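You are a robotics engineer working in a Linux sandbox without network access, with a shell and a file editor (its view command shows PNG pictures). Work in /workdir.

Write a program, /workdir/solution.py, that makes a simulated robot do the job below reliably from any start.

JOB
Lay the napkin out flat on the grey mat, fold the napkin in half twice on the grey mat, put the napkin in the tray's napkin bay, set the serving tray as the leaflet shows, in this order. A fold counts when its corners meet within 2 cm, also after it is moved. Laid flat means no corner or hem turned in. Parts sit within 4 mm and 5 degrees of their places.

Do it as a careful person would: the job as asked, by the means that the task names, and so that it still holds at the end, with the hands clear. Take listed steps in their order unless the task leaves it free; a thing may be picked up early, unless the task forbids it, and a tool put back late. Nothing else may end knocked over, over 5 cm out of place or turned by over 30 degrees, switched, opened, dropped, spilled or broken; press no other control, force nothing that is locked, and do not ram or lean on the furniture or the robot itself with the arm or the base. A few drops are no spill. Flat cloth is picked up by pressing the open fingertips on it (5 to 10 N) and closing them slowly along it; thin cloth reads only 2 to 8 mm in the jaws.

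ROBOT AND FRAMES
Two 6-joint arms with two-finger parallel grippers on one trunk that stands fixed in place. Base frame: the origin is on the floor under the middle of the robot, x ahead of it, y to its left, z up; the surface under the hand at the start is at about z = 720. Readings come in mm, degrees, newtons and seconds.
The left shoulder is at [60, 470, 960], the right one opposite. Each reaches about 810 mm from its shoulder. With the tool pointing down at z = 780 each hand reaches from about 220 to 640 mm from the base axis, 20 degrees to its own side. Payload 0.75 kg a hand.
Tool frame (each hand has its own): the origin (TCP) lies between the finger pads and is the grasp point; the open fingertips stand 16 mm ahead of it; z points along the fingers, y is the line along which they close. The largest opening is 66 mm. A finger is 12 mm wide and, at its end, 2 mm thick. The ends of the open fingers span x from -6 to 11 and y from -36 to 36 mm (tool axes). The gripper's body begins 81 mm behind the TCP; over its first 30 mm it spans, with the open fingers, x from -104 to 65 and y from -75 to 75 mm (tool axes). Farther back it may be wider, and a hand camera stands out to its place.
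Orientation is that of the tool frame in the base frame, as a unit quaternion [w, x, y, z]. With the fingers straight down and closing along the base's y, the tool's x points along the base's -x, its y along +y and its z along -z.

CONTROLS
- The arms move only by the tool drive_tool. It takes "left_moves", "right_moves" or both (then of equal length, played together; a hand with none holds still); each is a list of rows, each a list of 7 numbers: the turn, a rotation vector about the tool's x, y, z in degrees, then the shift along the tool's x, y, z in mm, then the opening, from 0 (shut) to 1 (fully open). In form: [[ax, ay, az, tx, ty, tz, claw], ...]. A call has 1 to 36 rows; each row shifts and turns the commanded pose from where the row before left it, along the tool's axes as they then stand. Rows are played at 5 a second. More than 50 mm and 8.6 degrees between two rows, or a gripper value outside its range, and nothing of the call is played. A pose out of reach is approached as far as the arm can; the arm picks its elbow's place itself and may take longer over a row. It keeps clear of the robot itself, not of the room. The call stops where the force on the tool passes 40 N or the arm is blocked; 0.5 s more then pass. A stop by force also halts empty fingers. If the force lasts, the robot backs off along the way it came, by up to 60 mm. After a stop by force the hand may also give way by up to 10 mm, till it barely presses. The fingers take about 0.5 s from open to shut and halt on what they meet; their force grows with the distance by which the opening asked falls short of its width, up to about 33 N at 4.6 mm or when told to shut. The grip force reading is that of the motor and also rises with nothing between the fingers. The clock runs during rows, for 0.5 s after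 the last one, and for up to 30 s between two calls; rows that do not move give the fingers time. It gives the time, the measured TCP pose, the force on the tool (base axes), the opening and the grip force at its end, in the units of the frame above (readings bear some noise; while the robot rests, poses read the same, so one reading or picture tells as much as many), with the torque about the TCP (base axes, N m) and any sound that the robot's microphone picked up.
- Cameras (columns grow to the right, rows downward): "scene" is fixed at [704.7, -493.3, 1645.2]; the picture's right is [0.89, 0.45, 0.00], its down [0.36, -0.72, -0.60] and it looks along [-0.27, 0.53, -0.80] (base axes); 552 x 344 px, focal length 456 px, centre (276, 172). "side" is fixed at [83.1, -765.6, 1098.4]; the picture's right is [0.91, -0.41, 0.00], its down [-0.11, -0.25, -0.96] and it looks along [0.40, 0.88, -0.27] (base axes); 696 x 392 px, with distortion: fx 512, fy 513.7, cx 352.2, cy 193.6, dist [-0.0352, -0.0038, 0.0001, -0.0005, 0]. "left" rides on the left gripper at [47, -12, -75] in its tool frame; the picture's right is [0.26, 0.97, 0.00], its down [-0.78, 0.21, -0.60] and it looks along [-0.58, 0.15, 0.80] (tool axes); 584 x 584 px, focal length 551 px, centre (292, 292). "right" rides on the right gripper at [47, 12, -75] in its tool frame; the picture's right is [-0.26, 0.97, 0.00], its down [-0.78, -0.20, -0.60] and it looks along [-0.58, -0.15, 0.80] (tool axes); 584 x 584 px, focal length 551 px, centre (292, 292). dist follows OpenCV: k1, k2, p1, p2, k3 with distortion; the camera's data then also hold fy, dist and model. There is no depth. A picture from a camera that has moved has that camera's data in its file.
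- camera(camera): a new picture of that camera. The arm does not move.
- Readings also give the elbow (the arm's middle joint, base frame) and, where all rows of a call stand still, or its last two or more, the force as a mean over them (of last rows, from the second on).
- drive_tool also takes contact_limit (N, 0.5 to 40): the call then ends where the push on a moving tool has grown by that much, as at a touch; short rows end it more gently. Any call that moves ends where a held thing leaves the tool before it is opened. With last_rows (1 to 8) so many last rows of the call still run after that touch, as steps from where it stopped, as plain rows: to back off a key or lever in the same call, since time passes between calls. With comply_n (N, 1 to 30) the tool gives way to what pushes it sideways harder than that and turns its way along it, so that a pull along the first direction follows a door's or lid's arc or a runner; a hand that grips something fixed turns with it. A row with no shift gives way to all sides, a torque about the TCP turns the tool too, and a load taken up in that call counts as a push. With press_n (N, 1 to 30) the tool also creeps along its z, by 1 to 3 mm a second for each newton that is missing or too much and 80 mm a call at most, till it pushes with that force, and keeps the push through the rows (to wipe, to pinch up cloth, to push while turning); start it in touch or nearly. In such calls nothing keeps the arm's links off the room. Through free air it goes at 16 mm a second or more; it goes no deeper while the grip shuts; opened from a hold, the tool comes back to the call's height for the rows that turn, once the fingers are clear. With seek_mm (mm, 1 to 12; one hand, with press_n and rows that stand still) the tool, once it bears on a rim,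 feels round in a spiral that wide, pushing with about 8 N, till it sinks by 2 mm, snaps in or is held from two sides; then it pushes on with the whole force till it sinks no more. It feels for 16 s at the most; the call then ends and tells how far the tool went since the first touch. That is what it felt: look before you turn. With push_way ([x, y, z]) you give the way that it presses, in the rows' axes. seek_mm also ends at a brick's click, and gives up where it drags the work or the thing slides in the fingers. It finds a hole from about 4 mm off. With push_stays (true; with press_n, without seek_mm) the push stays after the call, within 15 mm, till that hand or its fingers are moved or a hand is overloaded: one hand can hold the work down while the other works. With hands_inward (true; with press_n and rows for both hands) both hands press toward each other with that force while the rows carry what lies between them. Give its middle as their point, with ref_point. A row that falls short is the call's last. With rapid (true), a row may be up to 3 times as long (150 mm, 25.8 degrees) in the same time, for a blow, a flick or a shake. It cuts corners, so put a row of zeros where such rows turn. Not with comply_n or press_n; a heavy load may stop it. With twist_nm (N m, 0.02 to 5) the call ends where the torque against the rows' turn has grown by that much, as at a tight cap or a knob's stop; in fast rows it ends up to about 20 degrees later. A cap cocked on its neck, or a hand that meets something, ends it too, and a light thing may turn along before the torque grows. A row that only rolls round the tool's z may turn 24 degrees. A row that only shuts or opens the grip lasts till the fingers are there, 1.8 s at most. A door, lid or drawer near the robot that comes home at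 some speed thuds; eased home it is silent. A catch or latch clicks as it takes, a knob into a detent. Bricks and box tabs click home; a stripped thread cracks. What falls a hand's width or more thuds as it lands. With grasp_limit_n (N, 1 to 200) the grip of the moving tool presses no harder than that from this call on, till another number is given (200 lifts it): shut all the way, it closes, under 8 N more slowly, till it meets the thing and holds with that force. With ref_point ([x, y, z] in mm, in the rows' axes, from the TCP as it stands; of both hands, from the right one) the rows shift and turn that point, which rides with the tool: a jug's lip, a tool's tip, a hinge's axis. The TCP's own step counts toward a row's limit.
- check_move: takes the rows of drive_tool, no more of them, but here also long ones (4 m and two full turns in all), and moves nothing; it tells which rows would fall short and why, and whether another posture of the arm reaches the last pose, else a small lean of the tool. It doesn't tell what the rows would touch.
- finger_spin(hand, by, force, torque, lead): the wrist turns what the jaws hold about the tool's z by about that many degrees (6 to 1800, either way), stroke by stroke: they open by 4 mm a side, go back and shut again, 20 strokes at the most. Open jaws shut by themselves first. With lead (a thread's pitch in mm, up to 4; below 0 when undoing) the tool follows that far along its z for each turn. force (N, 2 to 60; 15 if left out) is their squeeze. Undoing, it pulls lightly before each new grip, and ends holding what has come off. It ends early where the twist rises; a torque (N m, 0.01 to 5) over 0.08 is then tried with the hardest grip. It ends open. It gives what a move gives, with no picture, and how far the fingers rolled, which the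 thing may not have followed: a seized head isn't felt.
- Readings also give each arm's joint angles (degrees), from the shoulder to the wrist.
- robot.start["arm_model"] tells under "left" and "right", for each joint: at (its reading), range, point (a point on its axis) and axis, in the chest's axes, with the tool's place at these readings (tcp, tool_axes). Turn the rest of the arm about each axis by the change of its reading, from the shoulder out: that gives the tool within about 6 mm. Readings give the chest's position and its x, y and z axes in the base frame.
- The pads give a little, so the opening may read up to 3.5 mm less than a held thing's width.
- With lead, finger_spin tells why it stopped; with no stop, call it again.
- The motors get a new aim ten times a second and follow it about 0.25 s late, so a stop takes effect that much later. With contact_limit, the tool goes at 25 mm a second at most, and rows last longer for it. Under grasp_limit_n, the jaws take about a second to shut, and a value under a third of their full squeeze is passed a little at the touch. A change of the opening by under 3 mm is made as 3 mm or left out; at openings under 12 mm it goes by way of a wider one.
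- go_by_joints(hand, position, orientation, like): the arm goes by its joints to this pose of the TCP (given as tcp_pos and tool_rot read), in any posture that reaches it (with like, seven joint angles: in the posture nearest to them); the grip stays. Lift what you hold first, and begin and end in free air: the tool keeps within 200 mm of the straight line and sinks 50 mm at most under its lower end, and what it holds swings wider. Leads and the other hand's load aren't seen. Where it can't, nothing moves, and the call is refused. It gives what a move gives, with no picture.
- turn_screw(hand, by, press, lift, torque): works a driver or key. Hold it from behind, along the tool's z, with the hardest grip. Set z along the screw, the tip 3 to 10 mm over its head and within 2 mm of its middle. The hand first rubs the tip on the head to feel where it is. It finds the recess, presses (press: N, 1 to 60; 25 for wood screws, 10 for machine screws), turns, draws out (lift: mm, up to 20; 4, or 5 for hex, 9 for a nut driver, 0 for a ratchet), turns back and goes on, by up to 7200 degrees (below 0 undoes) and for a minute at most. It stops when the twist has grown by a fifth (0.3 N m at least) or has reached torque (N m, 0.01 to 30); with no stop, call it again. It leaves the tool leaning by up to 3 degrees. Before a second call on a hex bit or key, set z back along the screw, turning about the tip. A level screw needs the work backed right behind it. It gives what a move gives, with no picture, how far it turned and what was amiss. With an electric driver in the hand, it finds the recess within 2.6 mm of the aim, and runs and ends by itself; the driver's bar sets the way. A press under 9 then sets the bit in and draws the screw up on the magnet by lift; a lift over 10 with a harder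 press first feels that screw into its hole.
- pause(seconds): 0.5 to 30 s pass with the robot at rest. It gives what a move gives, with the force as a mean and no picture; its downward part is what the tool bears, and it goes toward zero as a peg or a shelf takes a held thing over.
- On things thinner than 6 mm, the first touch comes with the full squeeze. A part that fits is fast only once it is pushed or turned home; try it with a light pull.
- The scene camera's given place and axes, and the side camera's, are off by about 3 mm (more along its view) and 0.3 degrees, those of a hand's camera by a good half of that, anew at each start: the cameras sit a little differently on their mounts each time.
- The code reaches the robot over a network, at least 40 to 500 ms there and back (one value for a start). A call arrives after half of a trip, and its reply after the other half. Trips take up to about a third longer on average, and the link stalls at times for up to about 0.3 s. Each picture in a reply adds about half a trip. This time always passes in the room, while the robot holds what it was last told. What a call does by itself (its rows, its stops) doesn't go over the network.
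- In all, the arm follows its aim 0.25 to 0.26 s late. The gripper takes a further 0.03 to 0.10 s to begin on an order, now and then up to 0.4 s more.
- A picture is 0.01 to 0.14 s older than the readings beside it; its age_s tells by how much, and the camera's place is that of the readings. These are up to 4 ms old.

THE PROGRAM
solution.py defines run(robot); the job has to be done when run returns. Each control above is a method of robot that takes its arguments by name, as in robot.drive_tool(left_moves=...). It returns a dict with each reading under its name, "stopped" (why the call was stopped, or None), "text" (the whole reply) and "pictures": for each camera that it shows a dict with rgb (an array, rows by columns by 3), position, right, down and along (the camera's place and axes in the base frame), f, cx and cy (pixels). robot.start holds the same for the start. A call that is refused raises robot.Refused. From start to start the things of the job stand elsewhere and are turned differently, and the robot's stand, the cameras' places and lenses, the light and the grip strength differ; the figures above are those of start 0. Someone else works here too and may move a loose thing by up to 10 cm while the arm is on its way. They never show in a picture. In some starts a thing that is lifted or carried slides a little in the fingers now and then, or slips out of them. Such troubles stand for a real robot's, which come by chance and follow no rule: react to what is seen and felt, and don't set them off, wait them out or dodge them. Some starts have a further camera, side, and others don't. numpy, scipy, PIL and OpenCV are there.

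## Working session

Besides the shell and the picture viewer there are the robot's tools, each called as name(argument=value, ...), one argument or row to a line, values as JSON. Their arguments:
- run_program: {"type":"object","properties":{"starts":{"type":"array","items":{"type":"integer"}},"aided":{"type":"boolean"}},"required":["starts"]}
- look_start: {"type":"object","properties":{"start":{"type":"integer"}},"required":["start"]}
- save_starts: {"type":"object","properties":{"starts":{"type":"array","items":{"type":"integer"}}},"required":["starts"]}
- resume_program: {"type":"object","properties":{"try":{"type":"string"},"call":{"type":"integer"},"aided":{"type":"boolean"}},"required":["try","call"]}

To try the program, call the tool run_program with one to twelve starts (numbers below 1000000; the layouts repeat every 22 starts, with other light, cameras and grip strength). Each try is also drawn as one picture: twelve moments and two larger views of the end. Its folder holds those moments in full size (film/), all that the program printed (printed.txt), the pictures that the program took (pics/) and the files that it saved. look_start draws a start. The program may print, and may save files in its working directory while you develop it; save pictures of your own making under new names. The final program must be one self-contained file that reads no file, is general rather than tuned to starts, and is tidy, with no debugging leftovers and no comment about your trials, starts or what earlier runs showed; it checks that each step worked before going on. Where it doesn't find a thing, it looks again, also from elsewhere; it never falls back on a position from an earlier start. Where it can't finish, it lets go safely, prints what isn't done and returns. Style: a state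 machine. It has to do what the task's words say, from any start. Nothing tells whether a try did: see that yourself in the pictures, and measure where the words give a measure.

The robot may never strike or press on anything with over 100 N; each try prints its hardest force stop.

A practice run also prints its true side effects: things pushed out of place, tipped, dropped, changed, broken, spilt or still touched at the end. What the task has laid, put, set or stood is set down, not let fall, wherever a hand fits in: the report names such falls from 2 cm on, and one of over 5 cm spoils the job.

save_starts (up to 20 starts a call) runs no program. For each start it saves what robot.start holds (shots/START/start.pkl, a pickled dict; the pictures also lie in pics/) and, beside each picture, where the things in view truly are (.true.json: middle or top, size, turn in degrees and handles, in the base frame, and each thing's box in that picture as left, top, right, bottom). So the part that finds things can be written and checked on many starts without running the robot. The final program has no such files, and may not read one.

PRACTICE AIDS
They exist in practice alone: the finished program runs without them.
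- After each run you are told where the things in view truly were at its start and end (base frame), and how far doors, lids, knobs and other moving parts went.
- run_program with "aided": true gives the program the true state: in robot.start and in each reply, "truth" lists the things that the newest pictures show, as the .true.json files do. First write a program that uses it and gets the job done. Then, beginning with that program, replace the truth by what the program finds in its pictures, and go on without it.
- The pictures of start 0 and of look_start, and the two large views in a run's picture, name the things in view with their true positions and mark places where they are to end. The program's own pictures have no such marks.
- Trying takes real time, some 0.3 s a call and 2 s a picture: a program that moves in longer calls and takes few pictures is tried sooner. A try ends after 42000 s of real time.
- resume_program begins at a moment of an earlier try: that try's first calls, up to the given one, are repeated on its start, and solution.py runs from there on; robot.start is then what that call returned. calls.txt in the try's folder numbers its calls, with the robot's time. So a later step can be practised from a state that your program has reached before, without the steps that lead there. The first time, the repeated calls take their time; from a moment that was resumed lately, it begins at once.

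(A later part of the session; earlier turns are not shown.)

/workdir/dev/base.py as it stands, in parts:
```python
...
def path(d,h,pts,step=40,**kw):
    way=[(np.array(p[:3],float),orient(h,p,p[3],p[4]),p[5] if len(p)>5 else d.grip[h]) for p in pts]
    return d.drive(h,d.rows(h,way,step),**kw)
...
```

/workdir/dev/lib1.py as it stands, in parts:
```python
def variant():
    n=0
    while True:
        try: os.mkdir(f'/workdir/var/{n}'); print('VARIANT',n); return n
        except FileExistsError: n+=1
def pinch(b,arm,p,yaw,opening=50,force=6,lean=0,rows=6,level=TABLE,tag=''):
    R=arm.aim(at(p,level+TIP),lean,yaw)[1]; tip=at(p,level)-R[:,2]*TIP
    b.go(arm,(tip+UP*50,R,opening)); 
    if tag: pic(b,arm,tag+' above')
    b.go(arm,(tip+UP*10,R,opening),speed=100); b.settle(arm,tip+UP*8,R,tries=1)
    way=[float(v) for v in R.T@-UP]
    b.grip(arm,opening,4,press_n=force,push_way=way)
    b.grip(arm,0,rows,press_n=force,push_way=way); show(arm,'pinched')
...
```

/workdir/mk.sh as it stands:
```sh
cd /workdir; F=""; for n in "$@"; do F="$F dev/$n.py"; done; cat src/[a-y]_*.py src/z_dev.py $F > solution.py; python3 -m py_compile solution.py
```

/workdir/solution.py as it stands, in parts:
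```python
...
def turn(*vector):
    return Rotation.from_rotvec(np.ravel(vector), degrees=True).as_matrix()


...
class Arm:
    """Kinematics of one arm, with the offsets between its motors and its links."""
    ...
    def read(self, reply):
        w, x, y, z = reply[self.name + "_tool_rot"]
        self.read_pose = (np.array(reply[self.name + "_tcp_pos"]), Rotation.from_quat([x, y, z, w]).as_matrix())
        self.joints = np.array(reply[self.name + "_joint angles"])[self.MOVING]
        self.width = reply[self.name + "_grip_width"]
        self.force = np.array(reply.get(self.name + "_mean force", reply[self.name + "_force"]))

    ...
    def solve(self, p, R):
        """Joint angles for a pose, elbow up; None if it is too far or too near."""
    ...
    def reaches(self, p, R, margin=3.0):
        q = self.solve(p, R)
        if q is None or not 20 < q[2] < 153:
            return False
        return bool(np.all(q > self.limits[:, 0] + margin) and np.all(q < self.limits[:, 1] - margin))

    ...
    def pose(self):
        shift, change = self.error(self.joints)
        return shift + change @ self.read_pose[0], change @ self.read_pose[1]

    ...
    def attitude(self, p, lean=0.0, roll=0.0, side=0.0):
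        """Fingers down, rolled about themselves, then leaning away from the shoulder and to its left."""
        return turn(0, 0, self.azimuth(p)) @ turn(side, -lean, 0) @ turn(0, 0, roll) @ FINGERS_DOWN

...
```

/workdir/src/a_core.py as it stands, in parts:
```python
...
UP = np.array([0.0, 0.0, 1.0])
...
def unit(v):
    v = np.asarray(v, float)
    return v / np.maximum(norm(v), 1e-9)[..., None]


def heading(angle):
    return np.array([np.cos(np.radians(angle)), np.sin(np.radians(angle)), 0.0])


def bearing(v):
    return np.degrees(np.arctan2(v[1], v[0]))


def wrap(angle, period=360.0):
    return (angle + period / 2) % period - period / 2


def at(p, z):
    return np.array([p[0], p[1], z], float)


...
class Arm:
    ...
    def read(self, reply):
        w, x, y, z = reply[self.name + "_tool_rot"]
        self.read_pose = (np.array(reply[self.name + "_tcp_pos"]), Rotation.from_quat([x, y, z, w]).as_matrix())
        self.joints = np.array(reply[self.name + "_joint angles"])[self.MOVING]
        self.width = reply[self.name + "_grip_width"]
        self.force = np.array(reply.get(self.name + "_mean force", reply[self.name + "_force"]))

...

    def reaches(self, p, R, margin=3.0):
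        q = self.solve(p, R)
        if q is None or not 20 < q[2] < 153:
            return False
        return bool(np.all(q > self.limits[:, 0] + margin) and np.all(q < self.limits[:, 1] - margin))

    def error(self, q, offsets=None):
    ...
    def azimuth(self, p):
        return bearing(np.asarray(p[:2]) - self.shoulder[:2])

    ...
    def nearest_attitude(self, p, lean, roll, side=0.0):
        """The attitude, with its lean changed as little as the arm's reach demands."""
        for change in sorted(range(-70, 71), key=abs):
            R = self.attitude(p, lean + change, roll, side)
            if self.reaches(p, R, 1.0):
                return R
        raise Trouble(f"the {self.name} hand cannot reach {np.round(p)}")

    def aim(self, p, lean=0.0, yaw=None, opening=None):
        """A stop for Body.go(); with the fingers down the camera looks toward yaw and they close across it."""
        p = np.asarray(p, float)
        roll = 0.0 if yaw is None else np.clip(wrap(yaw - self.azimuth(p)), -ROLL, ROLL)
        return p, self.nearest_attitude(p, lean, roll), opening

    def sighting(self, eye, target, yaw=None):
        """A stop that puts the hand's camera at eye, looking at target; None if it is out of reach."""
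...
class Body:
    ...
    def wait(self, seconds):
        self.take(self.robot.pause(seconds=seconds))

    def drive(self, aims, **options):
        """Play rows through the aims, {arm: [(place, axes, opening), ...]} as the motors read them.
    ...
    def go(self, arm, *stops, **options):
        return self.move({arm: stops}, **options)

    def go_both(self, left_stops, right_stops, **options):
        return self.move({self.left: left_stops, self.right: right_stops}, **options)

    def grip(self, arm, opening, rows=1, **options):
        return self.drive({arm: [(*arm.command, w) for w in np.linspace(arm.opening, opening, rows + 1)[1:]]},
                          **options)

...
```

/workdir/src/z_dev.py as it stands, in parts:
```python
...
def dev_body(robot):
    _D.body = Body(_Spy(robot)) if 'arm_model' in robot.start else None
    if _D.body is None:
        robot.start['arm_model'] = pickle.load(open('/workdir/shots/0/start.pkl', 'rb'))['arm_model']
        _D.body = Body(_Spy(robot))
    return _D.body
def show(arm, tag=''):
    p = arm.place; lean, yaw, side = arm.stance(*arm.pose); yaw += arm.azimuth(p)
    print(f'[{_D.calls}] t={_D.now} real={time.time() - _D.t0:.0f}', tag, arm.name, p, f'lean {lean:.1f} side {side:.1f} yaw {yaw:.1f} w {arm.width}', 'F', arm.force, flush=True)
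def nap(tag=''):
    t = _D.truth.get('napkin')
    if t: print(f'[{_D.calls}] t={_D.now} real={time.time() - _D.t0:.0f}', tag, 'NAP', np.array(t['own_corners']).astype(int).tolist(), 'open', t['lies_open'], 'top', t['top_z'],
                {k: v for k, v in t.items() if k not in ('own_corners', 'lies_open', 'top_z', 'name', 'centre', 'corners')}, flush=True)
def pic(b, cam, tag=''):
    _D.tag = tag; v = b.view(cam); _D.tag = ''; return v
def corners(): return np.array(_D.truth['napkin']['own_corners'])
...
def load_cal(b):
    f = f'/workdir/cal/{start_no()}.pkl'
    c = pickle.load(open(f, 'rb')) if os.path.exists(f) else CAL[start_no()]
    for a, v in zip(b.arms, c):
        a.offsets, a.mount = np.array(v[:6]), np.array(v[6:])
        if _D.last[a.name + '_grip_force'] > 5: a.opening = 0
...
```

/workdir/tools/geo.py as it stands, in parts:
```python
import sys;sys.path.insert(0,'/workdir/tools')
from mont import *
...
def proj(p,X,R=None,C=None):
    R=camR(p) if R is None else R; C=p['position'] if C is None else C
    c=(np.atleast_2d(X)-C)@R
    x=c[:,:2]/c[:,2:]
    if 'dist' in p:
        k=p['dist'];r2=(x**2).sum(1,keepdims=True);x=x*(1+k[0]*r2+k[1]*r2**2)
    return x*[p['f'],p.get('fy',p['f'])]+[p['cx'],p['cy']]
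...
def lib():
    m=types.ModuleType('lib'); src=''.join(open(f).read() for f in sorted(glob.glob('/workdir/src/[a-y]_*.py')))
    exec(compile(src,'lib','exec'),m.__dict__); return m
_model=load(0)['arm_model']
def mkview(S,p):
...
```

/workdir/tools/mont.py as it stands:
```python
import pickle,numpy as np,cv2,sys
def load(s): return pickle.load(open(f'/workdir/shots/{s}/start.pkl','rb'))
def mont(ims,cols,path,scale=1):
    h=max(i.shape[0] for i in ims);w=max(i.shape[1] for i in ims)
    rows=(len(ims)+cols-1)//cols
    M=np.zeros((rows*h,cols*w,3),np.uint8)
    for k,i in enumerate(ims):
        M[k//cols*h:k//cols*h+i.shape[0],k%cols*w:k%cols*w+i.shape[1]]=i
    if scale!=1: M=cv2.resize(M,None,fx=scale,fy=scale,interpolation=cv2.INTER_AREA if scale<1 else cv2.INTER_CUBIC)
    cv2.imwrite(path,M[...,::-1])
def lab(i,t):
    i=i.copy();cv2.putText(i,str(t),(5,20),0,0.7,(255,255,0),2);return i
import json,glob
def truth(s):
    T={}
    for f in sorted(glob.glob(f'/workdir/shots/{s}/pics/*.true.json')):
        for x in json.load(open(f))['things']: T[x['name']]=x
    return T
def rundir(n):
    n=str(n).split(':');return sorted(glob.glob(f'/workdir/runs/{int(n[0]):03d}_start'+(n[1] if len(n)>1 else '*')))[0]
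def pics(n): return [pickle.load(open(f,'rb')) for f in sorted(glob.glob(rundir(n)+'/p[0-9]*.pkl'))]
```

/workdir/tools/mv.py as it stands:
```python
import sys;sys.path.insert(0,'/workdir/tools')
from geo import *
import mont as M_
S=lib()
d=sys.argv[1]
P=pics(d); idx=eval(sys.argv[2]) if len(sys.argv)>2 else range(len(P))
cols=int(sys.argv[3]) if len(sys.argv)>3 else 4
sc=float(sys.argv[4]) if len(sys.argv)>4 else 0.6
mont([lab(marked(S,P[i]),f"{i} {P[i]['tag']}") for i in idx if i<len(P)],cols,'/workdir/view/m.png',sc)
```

View /workdir/start0/pics/000_scene.png

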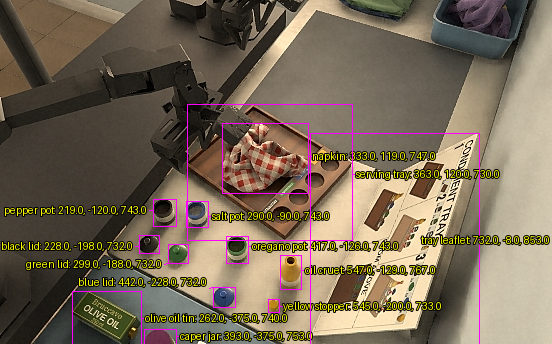

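```bash
cd /workdir; ls runs/026_start10 runs/026_start10/film; cat runs/026_start10/printed.txt | cut -c1-300; python3 -c "
import sys;sys.path.insert(0,'tools')
from mont import *
T=truth(10)
for k,v in T.items(): print(k,{a:b for a,b in v.items() if a not in('name','box')})
"; cat dev/e14.py dev/e15.py dev/e10.py
```

```text
runs/026_start10:
calls.txt
film
film.png
p000.pkl
p001.pkl
p002.pkl
p003.pkl
p004.pkl
p005.pkl
p006.pkl
p007.pkl
p008.pkl
p009.pkl
p010.pkl
pics
printed.txt
solution.py
text.txt

runs/026_start10/film:
00_0s.png
01_0s.png
02_12s.png
03_18s.png
04_24s.png
05_30s.png
06_42s.png
07_48s.png
08_55s.png
09_62s.png
10_63s.png
11_63s.png
[1] t=0 real=0  NAP [[318, 310, 727], [327, 138, 727], [386, 191, 797], [496, 282, 727]] open 0.21 top 803.0 {}
[4] t=11.6 real=36 heap left [395.4 201.4 774.1] lean 5.1 side -0.0 yaw -39.0 w 3.6 F [-1.2  1.3  2.3]
[11] t=23.4 real=88  NAP [[288, 190, 1228], [317, 103, 1161], [405, 24, 1216], [362, 141, 1258]] open 0.11 top 1416.0 {}
tip [ 312.9   99.7 1159.4] True (array([ 321. ,   99.3, 1174.4]), array([-6.5, 12.7,  0. ]))
[16] t=33.5 real=132 A right [ 317.4   97.9 1151.1] lean 152.3 side 4.0 yaw 68.9 w 1.1 F [ 1.8  4.  -2. ]
[16] t=33.5 real=132  NAP [[286, 191, 1230], [318, 102, 1163], [404, 24, 1215], [360, 141, 1258]] open 0.11 top 1417.0 {}
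[26] t=50.4 real=177  NAP [[391, 24, 1049], [341, 57, 1400], [354, 102, 1072], [326, 108, 894]] open 0.13 top 1413.0 {}
tip [326.9 105.1 895.5] True (array([324.8, 109.2, 910.5]), array([-13.3,   9.7,   0. ]))
section [320.2  92.8 955.5] [-36.1  40.    0. ]
hem [287.5 129.1 955.5] [0, 60, np.float64(-48.0)]
[32] t=57.4 real=193 P left [287.8 129.2 955.6] lean 59.1 side 9.1 yaw -47.9 w 1.7 F [-1.6  4.4  1.4]
[32] t=57.4 real=193  NAP [[393, 18, 1050], [341, 57, 1400], [349, 101, 1072], [316, 100, 897]] open 0.12 top 1413.0 {}
chord 453.3987394590844
[35] t=63.0 real=210  NAP [[519, 386, 828], [504, 82, 1045], [554, 298, 766], [537, 575, 1001]] open 0.18 top 1066.0 {}
[35] t=63.0 real=210  left [ 560.4  542.7 1057.9] lean -0.4 side -0.5 yaw -90.0 w 1.4 F [-13.5  -2.3  -6.5]
[35] t=63.0 real=210  right [ 498.4   74.9 1050.5] lean 58.7 side -0.5 yaw 52.0 w 1.1 F [-7.6 -9.9 -2.7]
napkin {'centre': [393.0, 200.0, 747.0], 'corners': [[431.0, 105.0, 734.0], [496.0, 282.0, 727.0], [318.0, 310.0, 727.0], [327.0, 138.0, 727.0]], 'top_z': 803.0, 'own_corners': [[318.0, 310.0, 727.0], [327.0, 138.0, 727.0], [386.0, 191.0, 797.0], [496.0, 282.0, 727.0]], 'lies_open': 0.21}
grey mat {'top': [518.0, 570.0, 720.0], 'size': [560.0, 540.0], 'yaw': -90.0}
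tray's napkin bay {'top': [384.0, 209.0, 726.0], 'size': [250.0, 232.0], 'yaw': -98.0}
serving tray {'centre': [423.0, 203.0, 730.0], 'size': [270.0, 330.0, 20.0], 'yaw': -98.0, 'tilt': 0, 'foot_top_z': [720.0, 740.0]}
oil cruet {'centre': [350.0, -143.0, 767.0], 'size': [44.0, 44.0, 95.0], 'yaw': 151.0, 'tilt': 0, 'foot_top_z': [720.0, 815.0]}
yellow stopper {'centre': [411.0, -47.0, 733.0], 'size': [23.0, 23.0, 26.0], 'yaw': -2.0, 'tilt': 0, 'foot_top_z': [720.0, 746.0]}
salt pot {'centre': [269.0, -73.0, 743.0], 'size': [44.0, 44.0, 46.0], 'yaw': 100.0, 'tilt': 0, 'foot_top_z': [720.0, 766.0]}
blue lid {'centre': [573.0, -166.0, 732.0], 'size': [44.0, 44.0, 25.0], 'yaw': -26.0, 'tilt': 0, 'foot_top_z': [720.0, 745.0]}
oregano pot {'centre': [427.0, -177.0, 743.0], 'size': [44.0, 44.0, 46.0], 'yaw': 14.0, 'tilt': 0, 'foot_top_z': [720.0, 766.0]}
green lid {'centre': [478.0, -9.0, 732.0], 'size': [44.0, 44.0, 25.0], 'yaw': 55.0, 'tilt': 0, 'foot_top_z': [720.0, 745.0]}
pepper pot {'centre': [255.0, -151.0, 743.0], 'size': [44.0, 44.0, 46.0], 'yaw': -120.0, 'tilt': 0, 'foot_top_z': [720.0, 766.0]}
black lid {'centre': [566.0, -64.0, 732.0], 'size': [44.0, 44.0, 25.0], 'yaw': -8.0, 'tilt': 0, 'foot_top_z': [720.0, 745.0]}
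brown carton back wall {'centre': [368.0, -665.0, 731.0], 'moves': 'turns', 'axis': [-1.0, 0.0, 0.0], 'pivot': [368.0, -770.0, 729.0], 'now': 178.0, 'shut_open': [90.0, 0.0]}
brown carton back top flap {'centre': [454.0, -665.0, 731.0], 'handles': [[481.0, -665.0, 731.0]], 'moves': 'turns', 'axis': [0.0, 1.0, 0.0], 'pivot': [418.0, -665.0, 731.0], 'now': 0.0, 'shut_open': [90.0, 0.0]}
brown carton right wall {'centre': [368.0, -700.0, 724.0], 'moves': 'turns', 'axis': [-1.0, 0.0, 0.0], 'pivot': [368.0, -630.0, 723.0], 'now': 2.0, 'shut_open': [90.0, 0.0]}
brown carton back bottom flap {'centre': [281.0, -665.0, 731.0], 'handles': [[254.0, -699.0, 731.0]], 'moves': 'turns', 'axis': [0.0, -1.0, 0.0], 'pivot': [317.0, -665.0, 731.0], 'now': 0.0, 'shut_open': [90.0, 0.0]}
def run(robot):
    b=dev_body(robot); L,R=b.arms; load_cal(b)
    n=L.place[2]-R.place[2]; G=np.array([320,90,1360.])
    b.go_both([L.aim(R.place+[0,n*0.65,n*0.4],60),L.aim(G+[0,n*0.6,-n*0.55],50)],[R.aim(R.place+[0,-20,40],110),R.aim(G,75)],speed=200)
    print(_D.last['text'][:900]); print(R.command[0],L.command[0])
def run(robot):
    b=dev_body(robot); L,R=b.arms; load_cal(b); r=b.robot
    def rep(x):
        t=x['text']; print([l for l in t.split('\n') if not l.startswith(('right_','left_f','left_g','left_e','left_t','chest','right j','left j'))], x['left_tcp_pos'], x['stopped'], [k for k in x if not k.startswith(('left_','right_'))])
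    b.go(L,L.aim((500,470,1000),0,0))
    rep(r.drive_tool(left_moves=[[0,0,0,-40,0,0,1]]*8))
    rep(r.drive_tool(left_moves=[[0,0,0,40,0,0,1]]*2))
    rep(r.drive_tool(left_moves=[[0,0,0,40,0,4,1]]*14))
    rep(r.drive_tool(left_moves=[[0,0,0,-40,0,0,1]]*3))
    rep(r.drive_tool(left_moves=[[0,0,0,0,0,25,1]]*6))
    rep(r.drive_tool(left_moves=[[0,0,0,20,0,0,1]]*9))
    rep(r.drive_tool(left_moves=[[0,0,0,-20,0,0,1]]*4))
def run(robot):
    b=dev_body(robot); L,R=b.arms; load_cal(b)
    pic(b,'scene'); nap()
    for force in (1,6):
        c=corners(); d=unit(unit(at(c[1]-c[2],0))+unit(at(c[3]-c[2],0)))
        pinch(b,L,c[2]+d*42,bearing(d),opening=40,force=force,tag='tip',rows=6)
        p=L.place; pic(b,L,'pinched'); nap('pinched')
        b.go(L,(p+UP*50+d*15,0,None),speed=100); pic(b,L,'lift'); nap('lift'); show(L)
        b.go(L,(p+UP*4,0,None),speed=100); unpinch(b,L,40); b.go(L,(L.place+UP*70,0,None,66)); pic(b,L,'undone'); nap('undone')
    c=corners(); d=unit(unit(at(c[1]-c[2],0))+unit(at(c[3]-c[2],0)))
    p=at(c[2]+d*20,TABLE+TIP+10)
    b.go(L,(p+UP*30,0,bearing(d),0),(p,0,None,0),speed=100)
    b.grip(L,0,5,press_n=3); show(L); P,Rr=L.command
    b.drive({L:[(P+d*10*k,Rr,0) for k in range(1,7)]},press_n=3); show(L); pic(b,L,'slid'); nap('slid')
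    b.go(L,(L.place+UP*100-d*60,0,None,66)); pic(b,L,'slid'); nap('slid')
```

```bash
cd /workdir; cat > dev/e16.py <<'EOF'
def pair(b,mid,phi,half,zl=None,zr=None,leanL=0,leanR=60,rollR=0,yawL=None):
    v=heading(phi-90); pl=mid-v*half; pr=mid+v*half
    if zl: pl=at(pl,zl)
    if zr: pr=at(pr,zr)
    return b.left.aim(pl,leanL,phi-90 if yawL is None else yawL), b.right.aim(pr,leanR,b.right.azimuth(pr)+rollR)
def run(robot):
    b=dev_body(robot); L,R=b.arms; load_cal(b)
    phi=20; u=heading(phi); T=np.array([600,440,720.]); n=300
    S=[pair(b,T-u*s+UP*h,phi,228,zr=max(720+h,830)) for s,h in ((20,n+15),(70,n-35),(200,n-160),(290,45))]
    print([s[0][0] for s in S],[s[1][0] for s in S])
    b.go_both([S[0][0]],[S[0][1]],speed=150); b.wait(0.5); nap('hang')
    b.go_both([s[0] for s in S[1:]],[s[1] for s in S[1:]],speed=130); nap('laid'); show(L); show(R)
    b.grip(L,66,2); b.go(L,L.aim(L.place+[0,30,120],0,None)); 
    s=L.sighting(np.array([430,440,1150.]),np.array([540,430,720.])); b.go(L,s); pic(b,L,'double'); pic(b,'scene'); nap('double')
EOF
sh mk.sh lib1 e16
```

```text
(no output)
```

resume_program(
  try="026_start10",
  call=35,
  aided=true,
)

```text
start 10: the program crashed; ended at 63 s after 0 calls; force stops 0; side effects: table napkin is still touched; picture: runs/027_start10/film.png
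truly, at the start (base frame, mm): napkin middle [393.0, 200.0, 747.0], its own corners [[318.0, 310.0, 727.0], [327.0, 138.0, 727.0], [386.0, 191.0, 797.0], [496.0, 282.0, 727.0]], 21% lying open; grey mat top [518.0, 570.0, 720.0], turned -90.0 degrees; tray's napkin bay top [384.0, 209.0, 726.0], turned -98.0 degrees; serving tray middle [423.0, 203.0, 730.0], turned -98.0 degrees; oil cruet middle [350.0, -143.0, 767.0], turned 151.0 degrees; yellow stopper middle [411.0, -47.0, 733.0], turned -2.0 degrees; salt pot middle [269.0, -73.0, 743.0], turned 100.0 degrees; blue lid middle [573.0, -166.0, 732.0], turned -26.0 degrees; oregano pot middle [427.0, -177.0, 743.0], turned 14.0 degrees; green lid middle [478.0, -9.0, 732.0], turned 55.0 degrees; pepper pot middle [255.0, -151.0, 743.0], turned -120.0 degrees; black lid middle [566.0, -64.0, 732.0], turned -8.0 degrees; brown carton back wall middle [368.0, -665.0, 731.0], turned to 178.0 degrees (shut 90.0, open 0.0); brown carton back top flap middle [454.0, -665.0, 731.0], turned to 0.0 degrees (shut 90.0, open 0.0); brown carton right wall middle [368.0, -700.0, 724.0], turned to 2.0 degrees (shut 90.0, open 0.0); brown carton back bottom flap middle [281.0, -665.0, 731.0], turned to 0.0 degrees (shut 90.0, open 0.0)
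truly, at the end (base frame, mm): napkin middle [538.0, 336.0, 960.0], its own corners [[518.0, 386.0, 829.0], [504.0, 82.0, 1045.0], [554.0, 298.0, 766.0], [536.0, 575.0, 1001.0]], 18% lying open; grey mat top [518.0, 570.0, 720.0], turned -90.0 degrees; tray's napkin bay top [384.0, 209.0, 726.0], turned -98.0 degrees; serving tray middle [423.0, 203.0, 730.0], turned -98.0 degrees; oil cruet middle [350.0, -143.0, 767.0], turned 151.0 degrees; yellow stopper middle [411.0, -47.0, 733.0], turned -2.0 degrees; salt pot middle [269.0, -73.0, 743.0], turned 100.0 degrees; blue lid middle [573.0, -166.0, 732.0], turned -26.0 degrees; oregano pot middle [427.0, -177.0, 743.0], turned 14.0 degrees; green lid middle [478.0, -9.0, 732.0], turned 55.0 degrees; pepper pot middle [255.0, -151.0, 743.0], turned -120.0 degrees; black lid middle [566.0, -64.0, 732.0], turned -8.0 degrees; tray leaflet middle [766.0, 28.0, 853.0], turned -89.0 degrees
truly, parts that move: brown carton back wall turns from 90 (shut) to 0 (open) degrees: 178 at the start, 178 to 178 on the way, 178 at the end; brown carton back top flap turns from 90 (shut) to 0 (open) degrees: 0 at the start, 0 to 0 on the way, 0 at the end; brown carton right wall turns from 90 (shut) to 0 (open) degrees: 2 at the start, 2 to 2 on the way, 2 at the end; brown carton back bottom flap turns from 90 (shut) to 0 (open) degrees: 0 at the start, 0 to 0 on the way, 0 at the end; brown carton left bottom flap turns from 90 (shut) to 0 (open) degrees: 0 at the start, 0 to 0 on the way, 0 at the end; brown carton left wall turns from 90 (shut) to 0 (open) degrees: 2 at the start, 2 to 2 on the way, 2 at the end
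Traceback (most recent call last):
  File "solution.py", line 672, in run
    S=[pair(b,T-u*s+UP*h,phi,228,zr=max(720+h,830)) for s,h in ((20,n+15),(70,n-35),(200,n-160),(290,45))]
       ~~~~^^^^^^^^^^^^^^^^^^^^^^^^^^^^^^^^^^^^^^^^
  File "solution.py", line 668, in pair
    return b.left.aim(pl,leanL,phi-90 if yawL is None else yawL), b.right.aim(pr,leanR,b.right.azimuth(pr)+rollR)
                                                                  ~~~~~~~~~~~^^^^^^^^^^^^^^^^^^^^^^^^^^^^^^^^^^^^
  File "solution.py", line 174, in aim
    return p, self.nearest_attitude(p, lean, roll), opening
              ~~~~~~~~~~~~~~~~~~~~~^^^^^^^^^^^^^^^
  File "solution.py", line 168, in nearest_attitude
    raise Trouble(f"the {self.name} hand cannot reach {np.round(p)}")
<run_path>.Trouble: the right hand cannot reach [ 659.  219. 1035.]
```

```bash
cd /workdir; cat >> dev/lib1.py <<'EOF'
def pair(b,pr,pl,leanL=0,leanR=60,rollR=0):
    pr=np.array(pr,float); pl=np.array(pl,float)
    return b.left.aim(pl,leanL,bearing(pr-pl)), b.right.aim(pr,leanR,b.right.azimuth(pr)+rollR)
def overhead(b,c,tag,h=450,back=90):
    L=b.left; c=at(c,720)
    for k in range(back,300,30):
        s=L.sighting(c+UP*h-heading(L.azimuth(c))*k,c,L.azimuth(c))
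        if s: break
    b.go(L,s,speed=230); v=pic(b,L,tag); nap(tag); return v
EOF
cat > dev/e16.py <<'EOF'
def run(robot):
    b=dev_body(robot); L,R=b.arms; load_cal(b)
    u=heading(-22); v=heading(68); T=np.array([370,475,720.]); n=300
    S=[]
    for s,h in ((0,n+15),(60,n-35),(190,n-160),(270,45)):
        m=T+u*s+UP*h; S.append(pair(b,at(m-v*228,max(720+h,900)),m+v*(228 if h>100 else 200)))
    print([s[0][0] for s in S],[s[1][0] for s in S])
    b.go_both([S[0][0]],[S[0][1]],speed=150); b.wait(0.5); nap('hang')
    b.go_both([s[0] for s in S[1:]],[s[1] for s in S[1:]],speed=130); nap('laid'); show(L); show(R)
    b.grip(L,66,2); b.go(L,L.aim(L.place+[0,30,120],0,None)); 
    overhead(b,(430,450),'double'); pic(b,'scene')
EOF
sh mk.sh lib1 e16
```

```text
(no output)
```

resume_program(
  try="026_start10",
  call=35,
  aided=true,
)

```text
start 10: the program crashed; ended at 63 s after 0 calls; force stops 0; side effects: table napkin is still touched; picture: runs/028_start10/film.png
truly, at the start (base frame, mm): napkin middle [393.0, 200.0, 747.0], its own corners [[318.0, 310.0, 727.0], [327.0, 138.0, 727.0], [386.0, 191.0, 797.0], [496.0, 282.0, 727.0]], 21% lying open; grey mat top [518.0, 570.0, 720.0], turned -90.0 degrees; tray's napkin bay top [384.0, 209.0, 726.0], turned -98.0 degrees; serving tray middle [423.0, 203.0, 730.0], turned -98.0 degrees; oil cruet middle [350.0, -143.0, 767.0], turned 151.0 degrees; yellow stopper middle [411.0, -47.0, 733.0], turned -2.0 degrees; salt pot middle [269.0, -73.0, 743.0], turned 100.0 degrees; blue lid middle [573.0, -166.0, 732.0], turned -26.0 degrees; oregano pot middle [427.0, -177.0, 743.0], turned 14.0 degrees; green lid middle [478.0, -9.0, 732.0], turned 55.0 degrees; pepper pot middle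 [255.0, -151.0, 743.0], turned -120.0 degrees; black lid middle [566.0, -64.0, 732.0], turned -8.0 degrees; brown carton back wall middle [368.0, -665.0, 731.0], turned to 178.0 degrees (shut 90.0, open 0.0); brown carton back top flap middle [454.0, -665.0, 731.0], turned to 0.0 degrees (shut 90.0, open 0.0); brown carton right wall middle [368.0, -700.0, 724.0], turned to 2.0 degrees (shut 90.0, open 0.0); brown carton back bottom flap middle [281.0, -665.0, 731.0], turned to 0.0 degrees (shut 90.0, open 0.0)
truly, at the end (base frame, mm): napkin middle [538.0, 336.0, 960.0], its own corners [[518.0, 386.0, 829.0], [504.0, 82.0, 1045.0], [554.0, 298.0, 766.0], [536.0, 575.0, 1001.0]], 18% lying open; grey mat top [518.0, 570.0, 720.0], turned -90.0 degrees; tray's napkin bay top [384.0, 209.0, 726.0], turned -98.0 degrees; serving tray middle [423.0, 203.0, 730.0], turned -98.0 degrees; oil cruet middle [350.0, -143.0, 767.0], turned 151.0 degrees; yellow stopper middle [411.0, -47.0, 733.0], turned -2.0 degrees; salt pot middle [269.0, -73.0, 743.0], turned 100.0 degrees; blue lid middle [573.0, -166.0, 732.0], turned -26.0 degrees; oregano pot middle [427.0, -177.0, 743.0], turned 14.0 degrees; green lid middle [478.0, -9.0, 732.0], turned 55.0 degrees; pepper pot middle [255.0, -151.0, 743.0], turned -120.0 degrees; black lid middle [566.0, -64.0, 732.0], turned -8.0 degrees; tray leaflet middle [766.0, 28.0, 853.0], turned -89.0 degrees
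truly, parts that move: brown carton back wall turns from 90 (shut) to 0 (open) degrees: 178 at the start, 178 to 178 on the way, 178 at the end; brown carton back top flap turns from 90 (shut) to 0 (open) degrees: 0 at the start, 0 to 0 on the way, 0 at the end; brown carton right wall turns from 90 (shut) to 0 (open) degrees: 2 at the start, 2 to 2 on the way, 2 at the end; brown carton back bottom flap turns from 90 (shut) to 0 (open) degrees: 0 at the start, 0 to 0 on the way, 0 at the end
Traceback (most recent call last):
  File "solution.py", line 678, in run
    m=T+u*s+UP*h; S.append(pair(b,at(m-v*228,max(720+h,900)),m+v*(228 if h>100 else 200)))
                           ~~~~^^^^^^^^^^^^^^^^^^^^^^^^^^^^^^^^^^^^^^^^^^^^^^^^^^^^^^^^^^
  File "solution.py", line 666, in pair
    return b.left.aim(pl,leanL,bearing(pr-pl)), b.right.aim(pr,leanR,b.right.azimuth(pr)+rollR)
                                                ~~~~~~~~~~~^^^^^^^^^^^^^^^^^^^^^^^^^^^^^^^^^^^^
  File "solution.py", line 174, in aim
    return p, self.nearest_attitude(p, lean, roll), opening
              ~~~~~~~~~~~~~~~~~~~~~^^^^^^^^^^^^^^^
  File "solution.py", line 168, in nearest_attitude
    raise Trouble(f"the {self.name} hand cannot reach {np.round(p)}")
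<run_path>.Trouble: the right hand cannot reach [535. 162. 900.]
```

```bash
cd /workdir; cat > tools/dry.py <<'EOF'
"""dry.py RUN[:start] PICINDEX : run solution.py on a kinematic dummy from the state of that picture"""
import sys,os,tempfile,runpy;sys.path.insert(0,'/workdir/tools')
from geo import *
S=lib();p=pics(sys.argv[1])[int(sys.argv[2])];no=rundir(sys.argv[1]).split('start')[-1]
class Fake:
    class Refused(Exception): pass
    def __init__(s):
        s.st=dict(p['read']); s.st['truth']=p['truth'] or []; s.start=dict(s.st); s.start['arm_model']=load(0)['arm_model']
        s.arms={n:S.Arm(n,s.start) for n in('left','right')}; s.pose={n:a.read_pose for n,a in s.arms.items()}
    def rep(s): return dict(s.st,stopped=None,text='')
    def drive_tool(s,**kw):
        for n,a in s.arms.items():
            P,R=s.pose[n]
            for r in kw.get(n+'_moves',[]):
                P=P+R@r[3:6]; R=R@S.turn(r[:3]); s.st[n+'_grip_width']=max(r[6]*66,1.2)
                if not a.reaches(P,R,0): print('  dry: unreachable',n,P,a.solve(P,R))
            s.pose[n]=(P,R); q=a.solve(P,R); x,y,z,w=Rot.from_matrix(R).as_quat()
            s.st.update({n+'_tcp_pos':P,n+'_tool_rot':[w,x,y,z],n+'_joint angles':np.insert(q,2,0)})
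        s.st['time']+=0.5+0.2*len(kw.get('left_moves',kw.get('right_moves')))
        return s.rep()
    def pause(s,seconds): return s.rep()
    def camera(s,camera): return dict(pictures={camera:{k:p[k] for k in('rgb','position','right','down','along','f','cx','cy')}},truth=p['truth'],text='')
d=tempfile.mkdtemp(suffix='_start'+no); os.chdir(d)
runpy.run_path('/workdir/solution.py')['run'](Fake())
EOF
python3 - <<'EOF'
import sys;sys.path.insert(0,'/workdir/tools')
from geo import *
S=lib();a=S.Arm('left',load(0))
for z in (736,760,790,830,870,900,950,1000,1050,1100,1150,1200,1300,1400):
    out=[]
    for lean in (0,15,30,45,60,75,90):
        r=[d for d in range(50,850,5) if a.reaches(np.array([60+d,470,z]),a.attitude([60+d,470,z],lean),2)]
        out.append(f'{lean}:{min(r)}-{max(r)}' if r else f'{lean}:-')
    print(z,' '.join(out))
EOF
```

```text
736 0:200-585 15:250-635 30:295-680 45:325-705 60:330-710 75:345-685 90:435-605
760 0:200-595 15:255-645 30:300-685 45:335-715 60:350-725 75:340-710 90:425-655
790 0:200-595 15:250-650 30:300-695 45:340-725 60:360-745 75:355-735 90:415-695
830 0:190-595 15:245-650 30:295-700 45:340-735 60:370-760 75:380-760 90:395-735
870 0:170-590 15:225-645 30:285-695 45:335-740 60:375-770 75:390-775 90:380-760
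900 0:145-585 15:200-640 30:265-690 45:325-735 60:370-770 75:395-785 90:390-775
950 0:60-570 15:130-625 30:215-680 45:295-730 60:355-770 75:390-790 90:400-790
1000 0:50-550 15:55-605 30:100-665 45:225-715 60:315-760 75:370-790 90:395-800
1050 0:50-525 15:55-585 30:100-640 45:145-695 60:235-745 75:335-780 90:380-795
1100 0:50-495 15:55-555 30:100-615 45:145-675 60:175-725 75:250-765 90:345-785
1150 0:50-455 15:55-515 30:100-580 45:145-645 60:175-700 75:195-745 90:260-770
1200 0:110-385 15:55-470 30:100-540 45:145-605 60:175-670 75:195-720 90:200-750
1300 0:- 15:- 30:100-415 45:145-505 60:175-585 75:195-650 90:200-695
1400 0:- 15:- 30:- 45:145-300 60:175-440 75:195-540 90:200-610
```

```bash
cd /workdir; cat > dev/e16.py <<'EOF'
def run(robot):
    b=dev_body(robot); L,R=b.arms; load_cal(b)
    n=300; S=[]
    for az,h in ((72,n+15),(68.5,n-35),(61,n-160),(57,45)):
        v=heading(az); S.append(pair(b,at(R.shoulder+v*765,max(720+h,900)),at(R.shoulder+v*(765+(456 if h>100 else 420)),720+h),leanR=70))
    print([s[0][0] for s in S],[s[1][0] for s in S])
    b.go_both([S[0][0]],[S[0][1]],speed=150); b.wait(0.5); nap('hang')
    b.go_both([s[0] for s in S[1:]],[s[1] for s in S[1:]],speed=130); nap('laid'); show(L); show(R)
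    b.grip(L,66,2); b.go(L,L.aim(L.place+[0,30,120],0,None)); 
    overhead(b,(430,450),'double'); pic(b,'scene')
EOF
sh mk.sh lib1 e16; python3 tools/dry.py 26:10 -1 2>&1 | cut -c1-250
```

```text
[array([ 437.4,  691.2, 1035. ]), array([507.6, 666. , 985. ]), array([652.1, 597.9, 860. ]), array([705.5, 523.8, 765. ])] [array([ 296.5,  257.6, 1035. ]), array([340.5, 241.8, 985. ]), array([431. , 199.1, 900. ]), array([476.7, 171.6, 900. ])]
[2] t=65.9 real=0 hang NAP [[519, 386, 828], [504, 82, 1045], [554, 298, 766], [537, 575, 1001]] open 0.18 top 1066.0 {}
[3] t=70.2 real=0 laid NAP [[519, 386, 828], [504, 82, 1045], [554, 298, 766], [537, 575, 1001]] open 0.18 top 1066.0 {}
[3] t=70.2 real=0  left [705.5 523.8 765. ] lean 15.0 side -0.0 yaw -123.0 w 1.2 F [-13.5  -2.3  -6.5]
[3] t=70.2 real=0  right [476.7 171.6 900. ] lean 70.0 side -0.0 yaw 57.0 w 1.2 F [-7.6 -9.9 -2.7]
[7] t=78.30000000000001 real=0 double NAP [[519, 386, 828], [504, 82, 1045], [554, 298, 766], [537, 575, 1001]] open 0.18 top 1066.0 {}
```

resume_program(
  try="026_start10",
  call=35,
  aided=true,
)

```text
start 10: the program ran to its end; ended at 81 s after 8 calls; force stops 0; side effects: table napkin is still touched; picture: runs/029_start10/film.png
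truly, at the start (base frame, mm): napkin middle [393.0, 200.0, 747.0], its own corners [[318.0, 310.0, 727.0], [327.0, 138.0, 727.0], [386.0, 191.0, 797.0], [496.0, 282.0, 727.0]], 21% lying open; grey mat top [518.0, 570.0, 720.0], turned -90.0 degrees; tray's napkin bay top [384.0, 209.0, 726.0], turned -98.0 degrees; serving tray middle [423.0, 203.0, 730.0], turned -98.0 degrees; oil cruet middle [350.0, -143.0, 767.0], turned 151.0 degrees; yellow stopper middle [411.0, -47.0, 733.0], turned -2.0 degrees; salt pot middle [269.0, -73.0, 743.0], turned 100.0 degrees; blue lid middle [573.0, -166.0, 732.0], turned -26.0 degrees; oregano pot middle [427.0, -177.0, 743.0], turned 14.0 degrees; green lid middle [478.0, -9.0, 732.0], turned 55.0 degrees; pepper pot middle [255.0, -151.0, 743.0], turned -120.0 degrees; black lid middle [566.0, -64.0, 732.0], turned -8.0 degrees; brown carton back wall middle [368.0, -665.0, 731.0], turned to 178.0 degrees (shut 90.0, open 0.0); brown carton back top flap middle [454.0, -665.0, 731.0], turned to 0.0 degrees (shut 90.0, open 0.0); brown carton right wall middle [368.0, -700.0, 724.0], turned to 2.0 degrees (shut 90.0, open 0.0); brown carton back bottom flap middle [281.0, -665.0, 731.0], turned to 0.0 degrees (shut 90.0, open 0.0)
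truly, at the end (base frame, mm): napkin middle [566.0, 371.0, 749.0], its own corners [[472.0, 479.0, 721.0], [485.0, 183.0, 895.0], [394.0, 440.0, 726.0], [744.0, 551.0, 721.0]], 48% lying open; grey mat top [518.0, 570.0, 720.0], turned -90.0 degrees; tray's napkin bay top [384.0, 209.0, 726.0], turned -98.0 degrees; serving tray middle [423.0, 203.0, 730.0], turned -98.0 degrees; oil cruet middle [350.0, -143.0, 767.0], turned 151.0 degrees; yellow stopper middle [411.0, -47.0, 733.0], turned -2.0 degrees; salt pot middle [269.0, -73.0, 743.0], turned 100.0 degrees; blue lid middle [573.0, -166.0, 732.0], turned -26.0 degrees; oregano pot middle [427.0, -177.0, 743.0], turned 14.0 degrees; green lid middle [478.0, -9.0, 732.0], turned 55.0 degrees; pepper pot middle [255.0, -151.0, 743.0], turned -120.0 degrees; black lid middle [566.0, -64.0, 732.0], turned -8.0 degrees; tray leaflet middle [766.0, 28.0, 853.0], turned -89.0 degrees
truly, parts that move: brown carton back wall turns from 90 (shut) to 0 (open) degrees: 178 at the start, 178 to 178 on the way, 178 at the end; brown carton back top flap turns from 90 (shut) to 0 (open) degrees: 0 at the start, 0 to 0 on the way, 0 at the end; brown carton right wall turns from 90 (shut) to 0 (open) degrees: 2 at the start, 2 to 2 on the way, 2 at the end; brown carton back bottom flap turns from 90 (shut) to 0 (open) degrees: 0 at the start, 0 to 0 on the way, 0 at the end
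[array([ 437.4,  691.2, 1035. ]), array([507.6, 666. , 985. ]), array([652.1, 597.9, 860. ]), array([705.5, 523.8, 765. ])] [array([ 296.5,  257.6, 1035. ]), array([340.5, 241.8, 985. ]), array([431. , 199.1, 900. ]), array([476.7, 171.6, 900. ])]
[2] t=67.3 real=14 hang NAP [[359, 551, 800], [302, 268, 1029], [391, 451, 739], [432, 731, 969]] open 0.21 top 1041.0 {}
[3] t=71.9 real=32 laid NAP [[473, 482, 721], [484, 183, 896], [396, 440, 726], [698, 563, 741]] open 0.43 top 907.0 {}
[3] t=71.9 real=32  left [707.6 525.7 764.3] lean 14.5 side 0.1 yaw -122.9 w 1.4 F [-2.3  0.6  1.4]
[3] t=71.9 real=32  right [478.7 174.4 899.1] lean 70.0 side -0.2 yaw 56.9 w 1.1 F [-4.6 -9.3  2.6]
[7] t=80.8 real=63 double NAP [[472, 479, 721], [485, 183, 895], [394, 440, 726], [744, 551, 721]] open 0.48 top 907.0 {}
```

```bash
cd /workdir; python3 tools/mv.py 29 "[0,1]" 2 0.9
```

```text
(no output)
```

View /workdir/view/m.png

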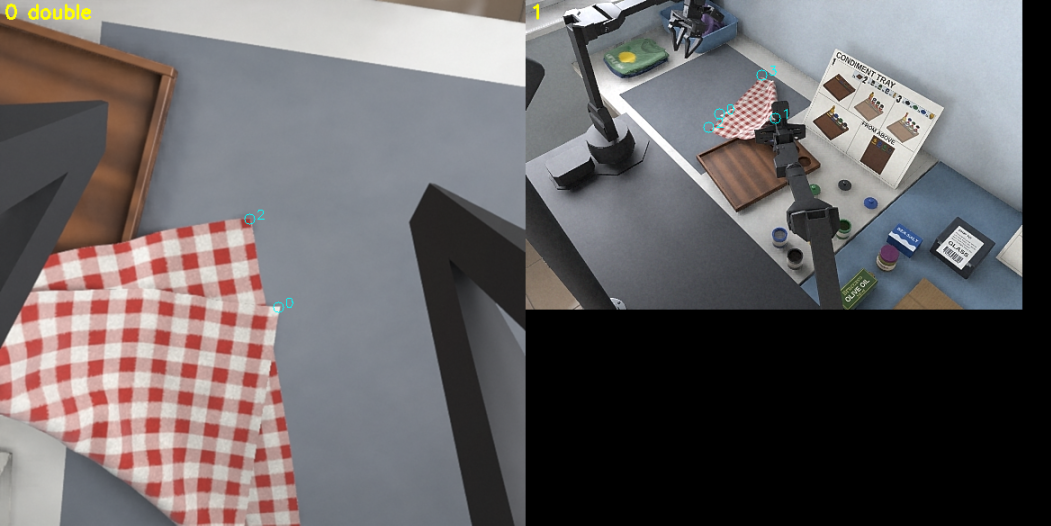

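```bash
cd /workdir; cat >> dev/lib1.py <<'EOF'
def inward(c,k):
    return unit(unit(at(c[(k+1)%4]-c[k],0))+unit(at(c[(k+3)%4]-c[k],0)))
def near_yaw(arm,p,yaw,want=None):
    want=arm.azimuth(p) if want is None else want
    return want+wrap(yaw-want,180)
EOF
cat > dev/e17.py <<'EOF'
def run(robot):
    b=dev_body(robot); L,R=b.arms; load_cal(b); v=variant()
    pic(b,'scene'); c=corners(); d=inward(c,2); p=c[2]+d*(28,22)[v]
    pinch(b,L,p,near_yaw(L,p,bearing(d)+90,-110),opening=40); pic(b,L,'pinched'); nap('pinched')
    a=np.array([575,112,1120.]); e=np.array([215,245,800.]); u=unit(at(a-e,0)); w=np.array([-u[1],u[0],0]); span=345
    def both(pr,zl=None,leanL=0,rollR=0): return pair(b,pr,at(pr+w*span,zl or pr[2]),leanL=leanL,leanR=70,rollR=rollR)
    s0=both(a+UP*30,leanL=0)
    b.go_both([L.aim(L.place+UP*120,0,-110),L.aim((520,480,1080),0,-110),s0[0]],[R.aim(R.place+UP*80,70),R.aim((500,140,1100),70),s0[1]],speed=170); b.wait(1.5)
    nap('curtain'); pic(b,'scene','curtain'); show(L); show(R)
    S=[both(a-u*30-UP*8),both(a-u*200-UP*170,rollR=(0,-25)[v]),both(e,765,rollR=(0,-50)[v])]
    b.go_both([s[0] for s in S],[s[1] for s in S],speed=150); nap('laid'); show(L); show(R); pic(b,'scene','laid')
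    b.drive({a:[(*a.command,w) for w in (33,66)] for a in b.arms})
    b.go_both([L.aim(L.place+UP*130,0,None)],[R.aim(R.place+[0,-60,100],70)])
    b.go(R,R.aim((260,-250,1050),50))
    overhead(b,(450,360),'flat',h=520); pic(b,'scene')
EOF
sh mk.sh lib1 e17; rm -rf var; mkdir var; python3 tools/dry.py 29 -1 2>&1 | cut -c1-250;  rm -rf var; mkdir var
```

```text
VARIANT 0
[6] t=89.30000000000001 real=0 pinched left [419.1 427.5 744. ] lean -0.0 side 0.0 yaw -116.5 w 1.2 F [ 8.  -0.4  2.6]
[7] t=89.30000000000001 real=0 pinched NAP [[472, 479, 721], [485, 183, 895], [394, 440, 726], [744, 551, 721]] open 0.48 top 907.0 {}
  dry: unreachable right [ 566.6  119.6 1149.3] None
Traceback (most recent call last):
  File "/workdir/tools/dry.py", line 24, in <module>
    runpy.run_path('/workdir/solution.py')['run'](Fake())
    ~~~~~~~~~~~~~~~~~~~~~~~~~~~~~~~~~~~~~~~~~~~~~^^^^^^^^
  File "/workdir/solution.py", line 685, in run
    b.go_both([L.aim(L.place+UP*120,0,-110),L.aim((520,480,1080),0,-110),s0[0]],[R.aim(R.place+UP*80,70),R.aim((500,140,1100),70),s0[1]],speed=170); b.wait(1.5)
    ~~~~~~~~~^^^^^^^^^^^^^^^^^^^^^^^^^^^^^^^^^^^^^^^^^^^^^^^^^^^^^^^^^^^^^^^^^^^^^^^^^^^^^^^^^^^^^^^^^^^^^^^^^^^^^^^^^^^^^^^^^^^^^^^^^^^^^^^^^^^^^^
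  File "/workdir/solution.py", line 374, in go_both
    return self.move({self.left: left_stops, self.right: right_stops}, **options)
           ~~~~~~~~~^^^^^^^^^^^^^^^^^^^^^^^^^^^^^^^^^^^^^^^^^^^^^^^^^^^^^^^^^^^^^
  File "/workdir/solution.py", line 364, in move
    stopped = self.follow({arm: self.route(arm, *way) for arm, way in stops.items()}, **options)
  File "/workdir/solution.py", line 324, in follow
    return self.drive(aims, **options)
           ~~~~~~~~~~^^^^^^^^^^^^^^^^^
  File "/workdir/solution.py", line 287, in drive
    reply = self.take(self.robot.drive_tool(**moves, **options))
                      ~~~~~~~~~~~~~~~~~~~~~^^^^^^^^^^^^^^^^^^^^
  File "/workdir/solution.py", line 573, in call
    r = f(**kw); _D.calls += 1
  File "/workdir/tools/dry.py", line 18, in drive_tool
    s.st.update({n+'_tcp_pos':P,n+'_tool_rot':[w,x,y,z],n+'_joint angles':np.insert(q,2,0)})
                                                                          ~~~~~~~~~^^^^^^^
IndexError: index 2 is out of bounds for axis 0 with size 1
```

```bash
cd /workdir; python3 - <<'EOF'
s=open('src/a_core.py').read()
s=s.replace('''    def reaches(self, p, R, margin=3.0):
        q = self.solve(p, R)
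        if q is None or not 20 < q[2] < 153:
            return False
        return bool(np.all(q > self.limits[:, 0] + margin) and np.all(q < self.limits[:, 1] - margin))
''','''    def reaches(self, p, R, spare=1.0):
        q, margin = self.solve(p, R), spare * np.array([2, 2, 2, 5, 5, 5])
        if q is None or not 23 + margin[2] < q[2] < 155 - margin[2]:
            return False
        return bool(np.all(q > self.limits[:, 0] + margin) and np.all(q < self.limits[:, 1] - margin))
''')
s=s.replace("if self.reaches(p, R, 1.0):","if self.reaches(p, R):")
open('src/a_core.py','w').write(s)
EOF
sed -i 's/a=np.array(\[575,112,1120.\])/a=np.array([565,102,1120.])/; s/both(a+UP\*30,leanL=0)/both(a+UP*10,leanL=0)/' dev/e17.py
sh mk.sh lib1 e17; rm -rf var; mkdir var; python3 tools/dry.py 29 -1 2>&1 | cut -c1-250|tail -8;  rm -rf var; mkdir var; cat runs/029_start10/calls.txt | tail -3
```

```text
[7] t=89.30000000000001 real=0 pinched NAP [[472, 479, 721], [485, 183, 895], [394, 440, 726], [744, 551, 721]] open 0.48 top 907.0 {}
[9] t=93.60000000000001 real=0 curtain NAP [[472, 479, 721], [485, 183, 895], [394, 440, 726], [744, 551, 721]] open 0.48 top 907.0 {}
[10] t=93.60000000000001 real=0  left [ 695.5  421.4 1130. ] lean 41.0 side -0.0 yaw -112.2 w 1.2 F [ 8.  -0.4  2.6]
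[10] t=93.60000000000001 real=0  right [ 565.  102. 1130.] lean 81.0 side 0.0 yaw 48.6 w 1.2 F [-3.2 -6.3  1.7]
[11] t=98.10000000000001 real=0 laid NAP [[472, 479, 721], [485, 183, 895], [394, 440, 726], [744, 551, 721]] open 0.48 top 907.0 {}
[11] t=98.10000000000001 real=0  left [345.5 564.4 765. ] lean 0.0 side -0.0 yaw -112.2 w 1.2 F [ 8.  -0.4  2.6]
[11] t=98.10000000000001 real=0  right [215. 245. 800.] lean 70.0 side 0.0 yaw 77.8 w 1.2 F [-3.2 -6.3  1.7]
[17] t=108.9 real=0 flat NAP [[472, 479, 721], [485, 183, 895], [394, 440, 726], [744, 551, 721]] open 0.48 top 907.0 {}
41 80.8 s drive_tool
42 80.9 s camera
43 81.1 s camera
```

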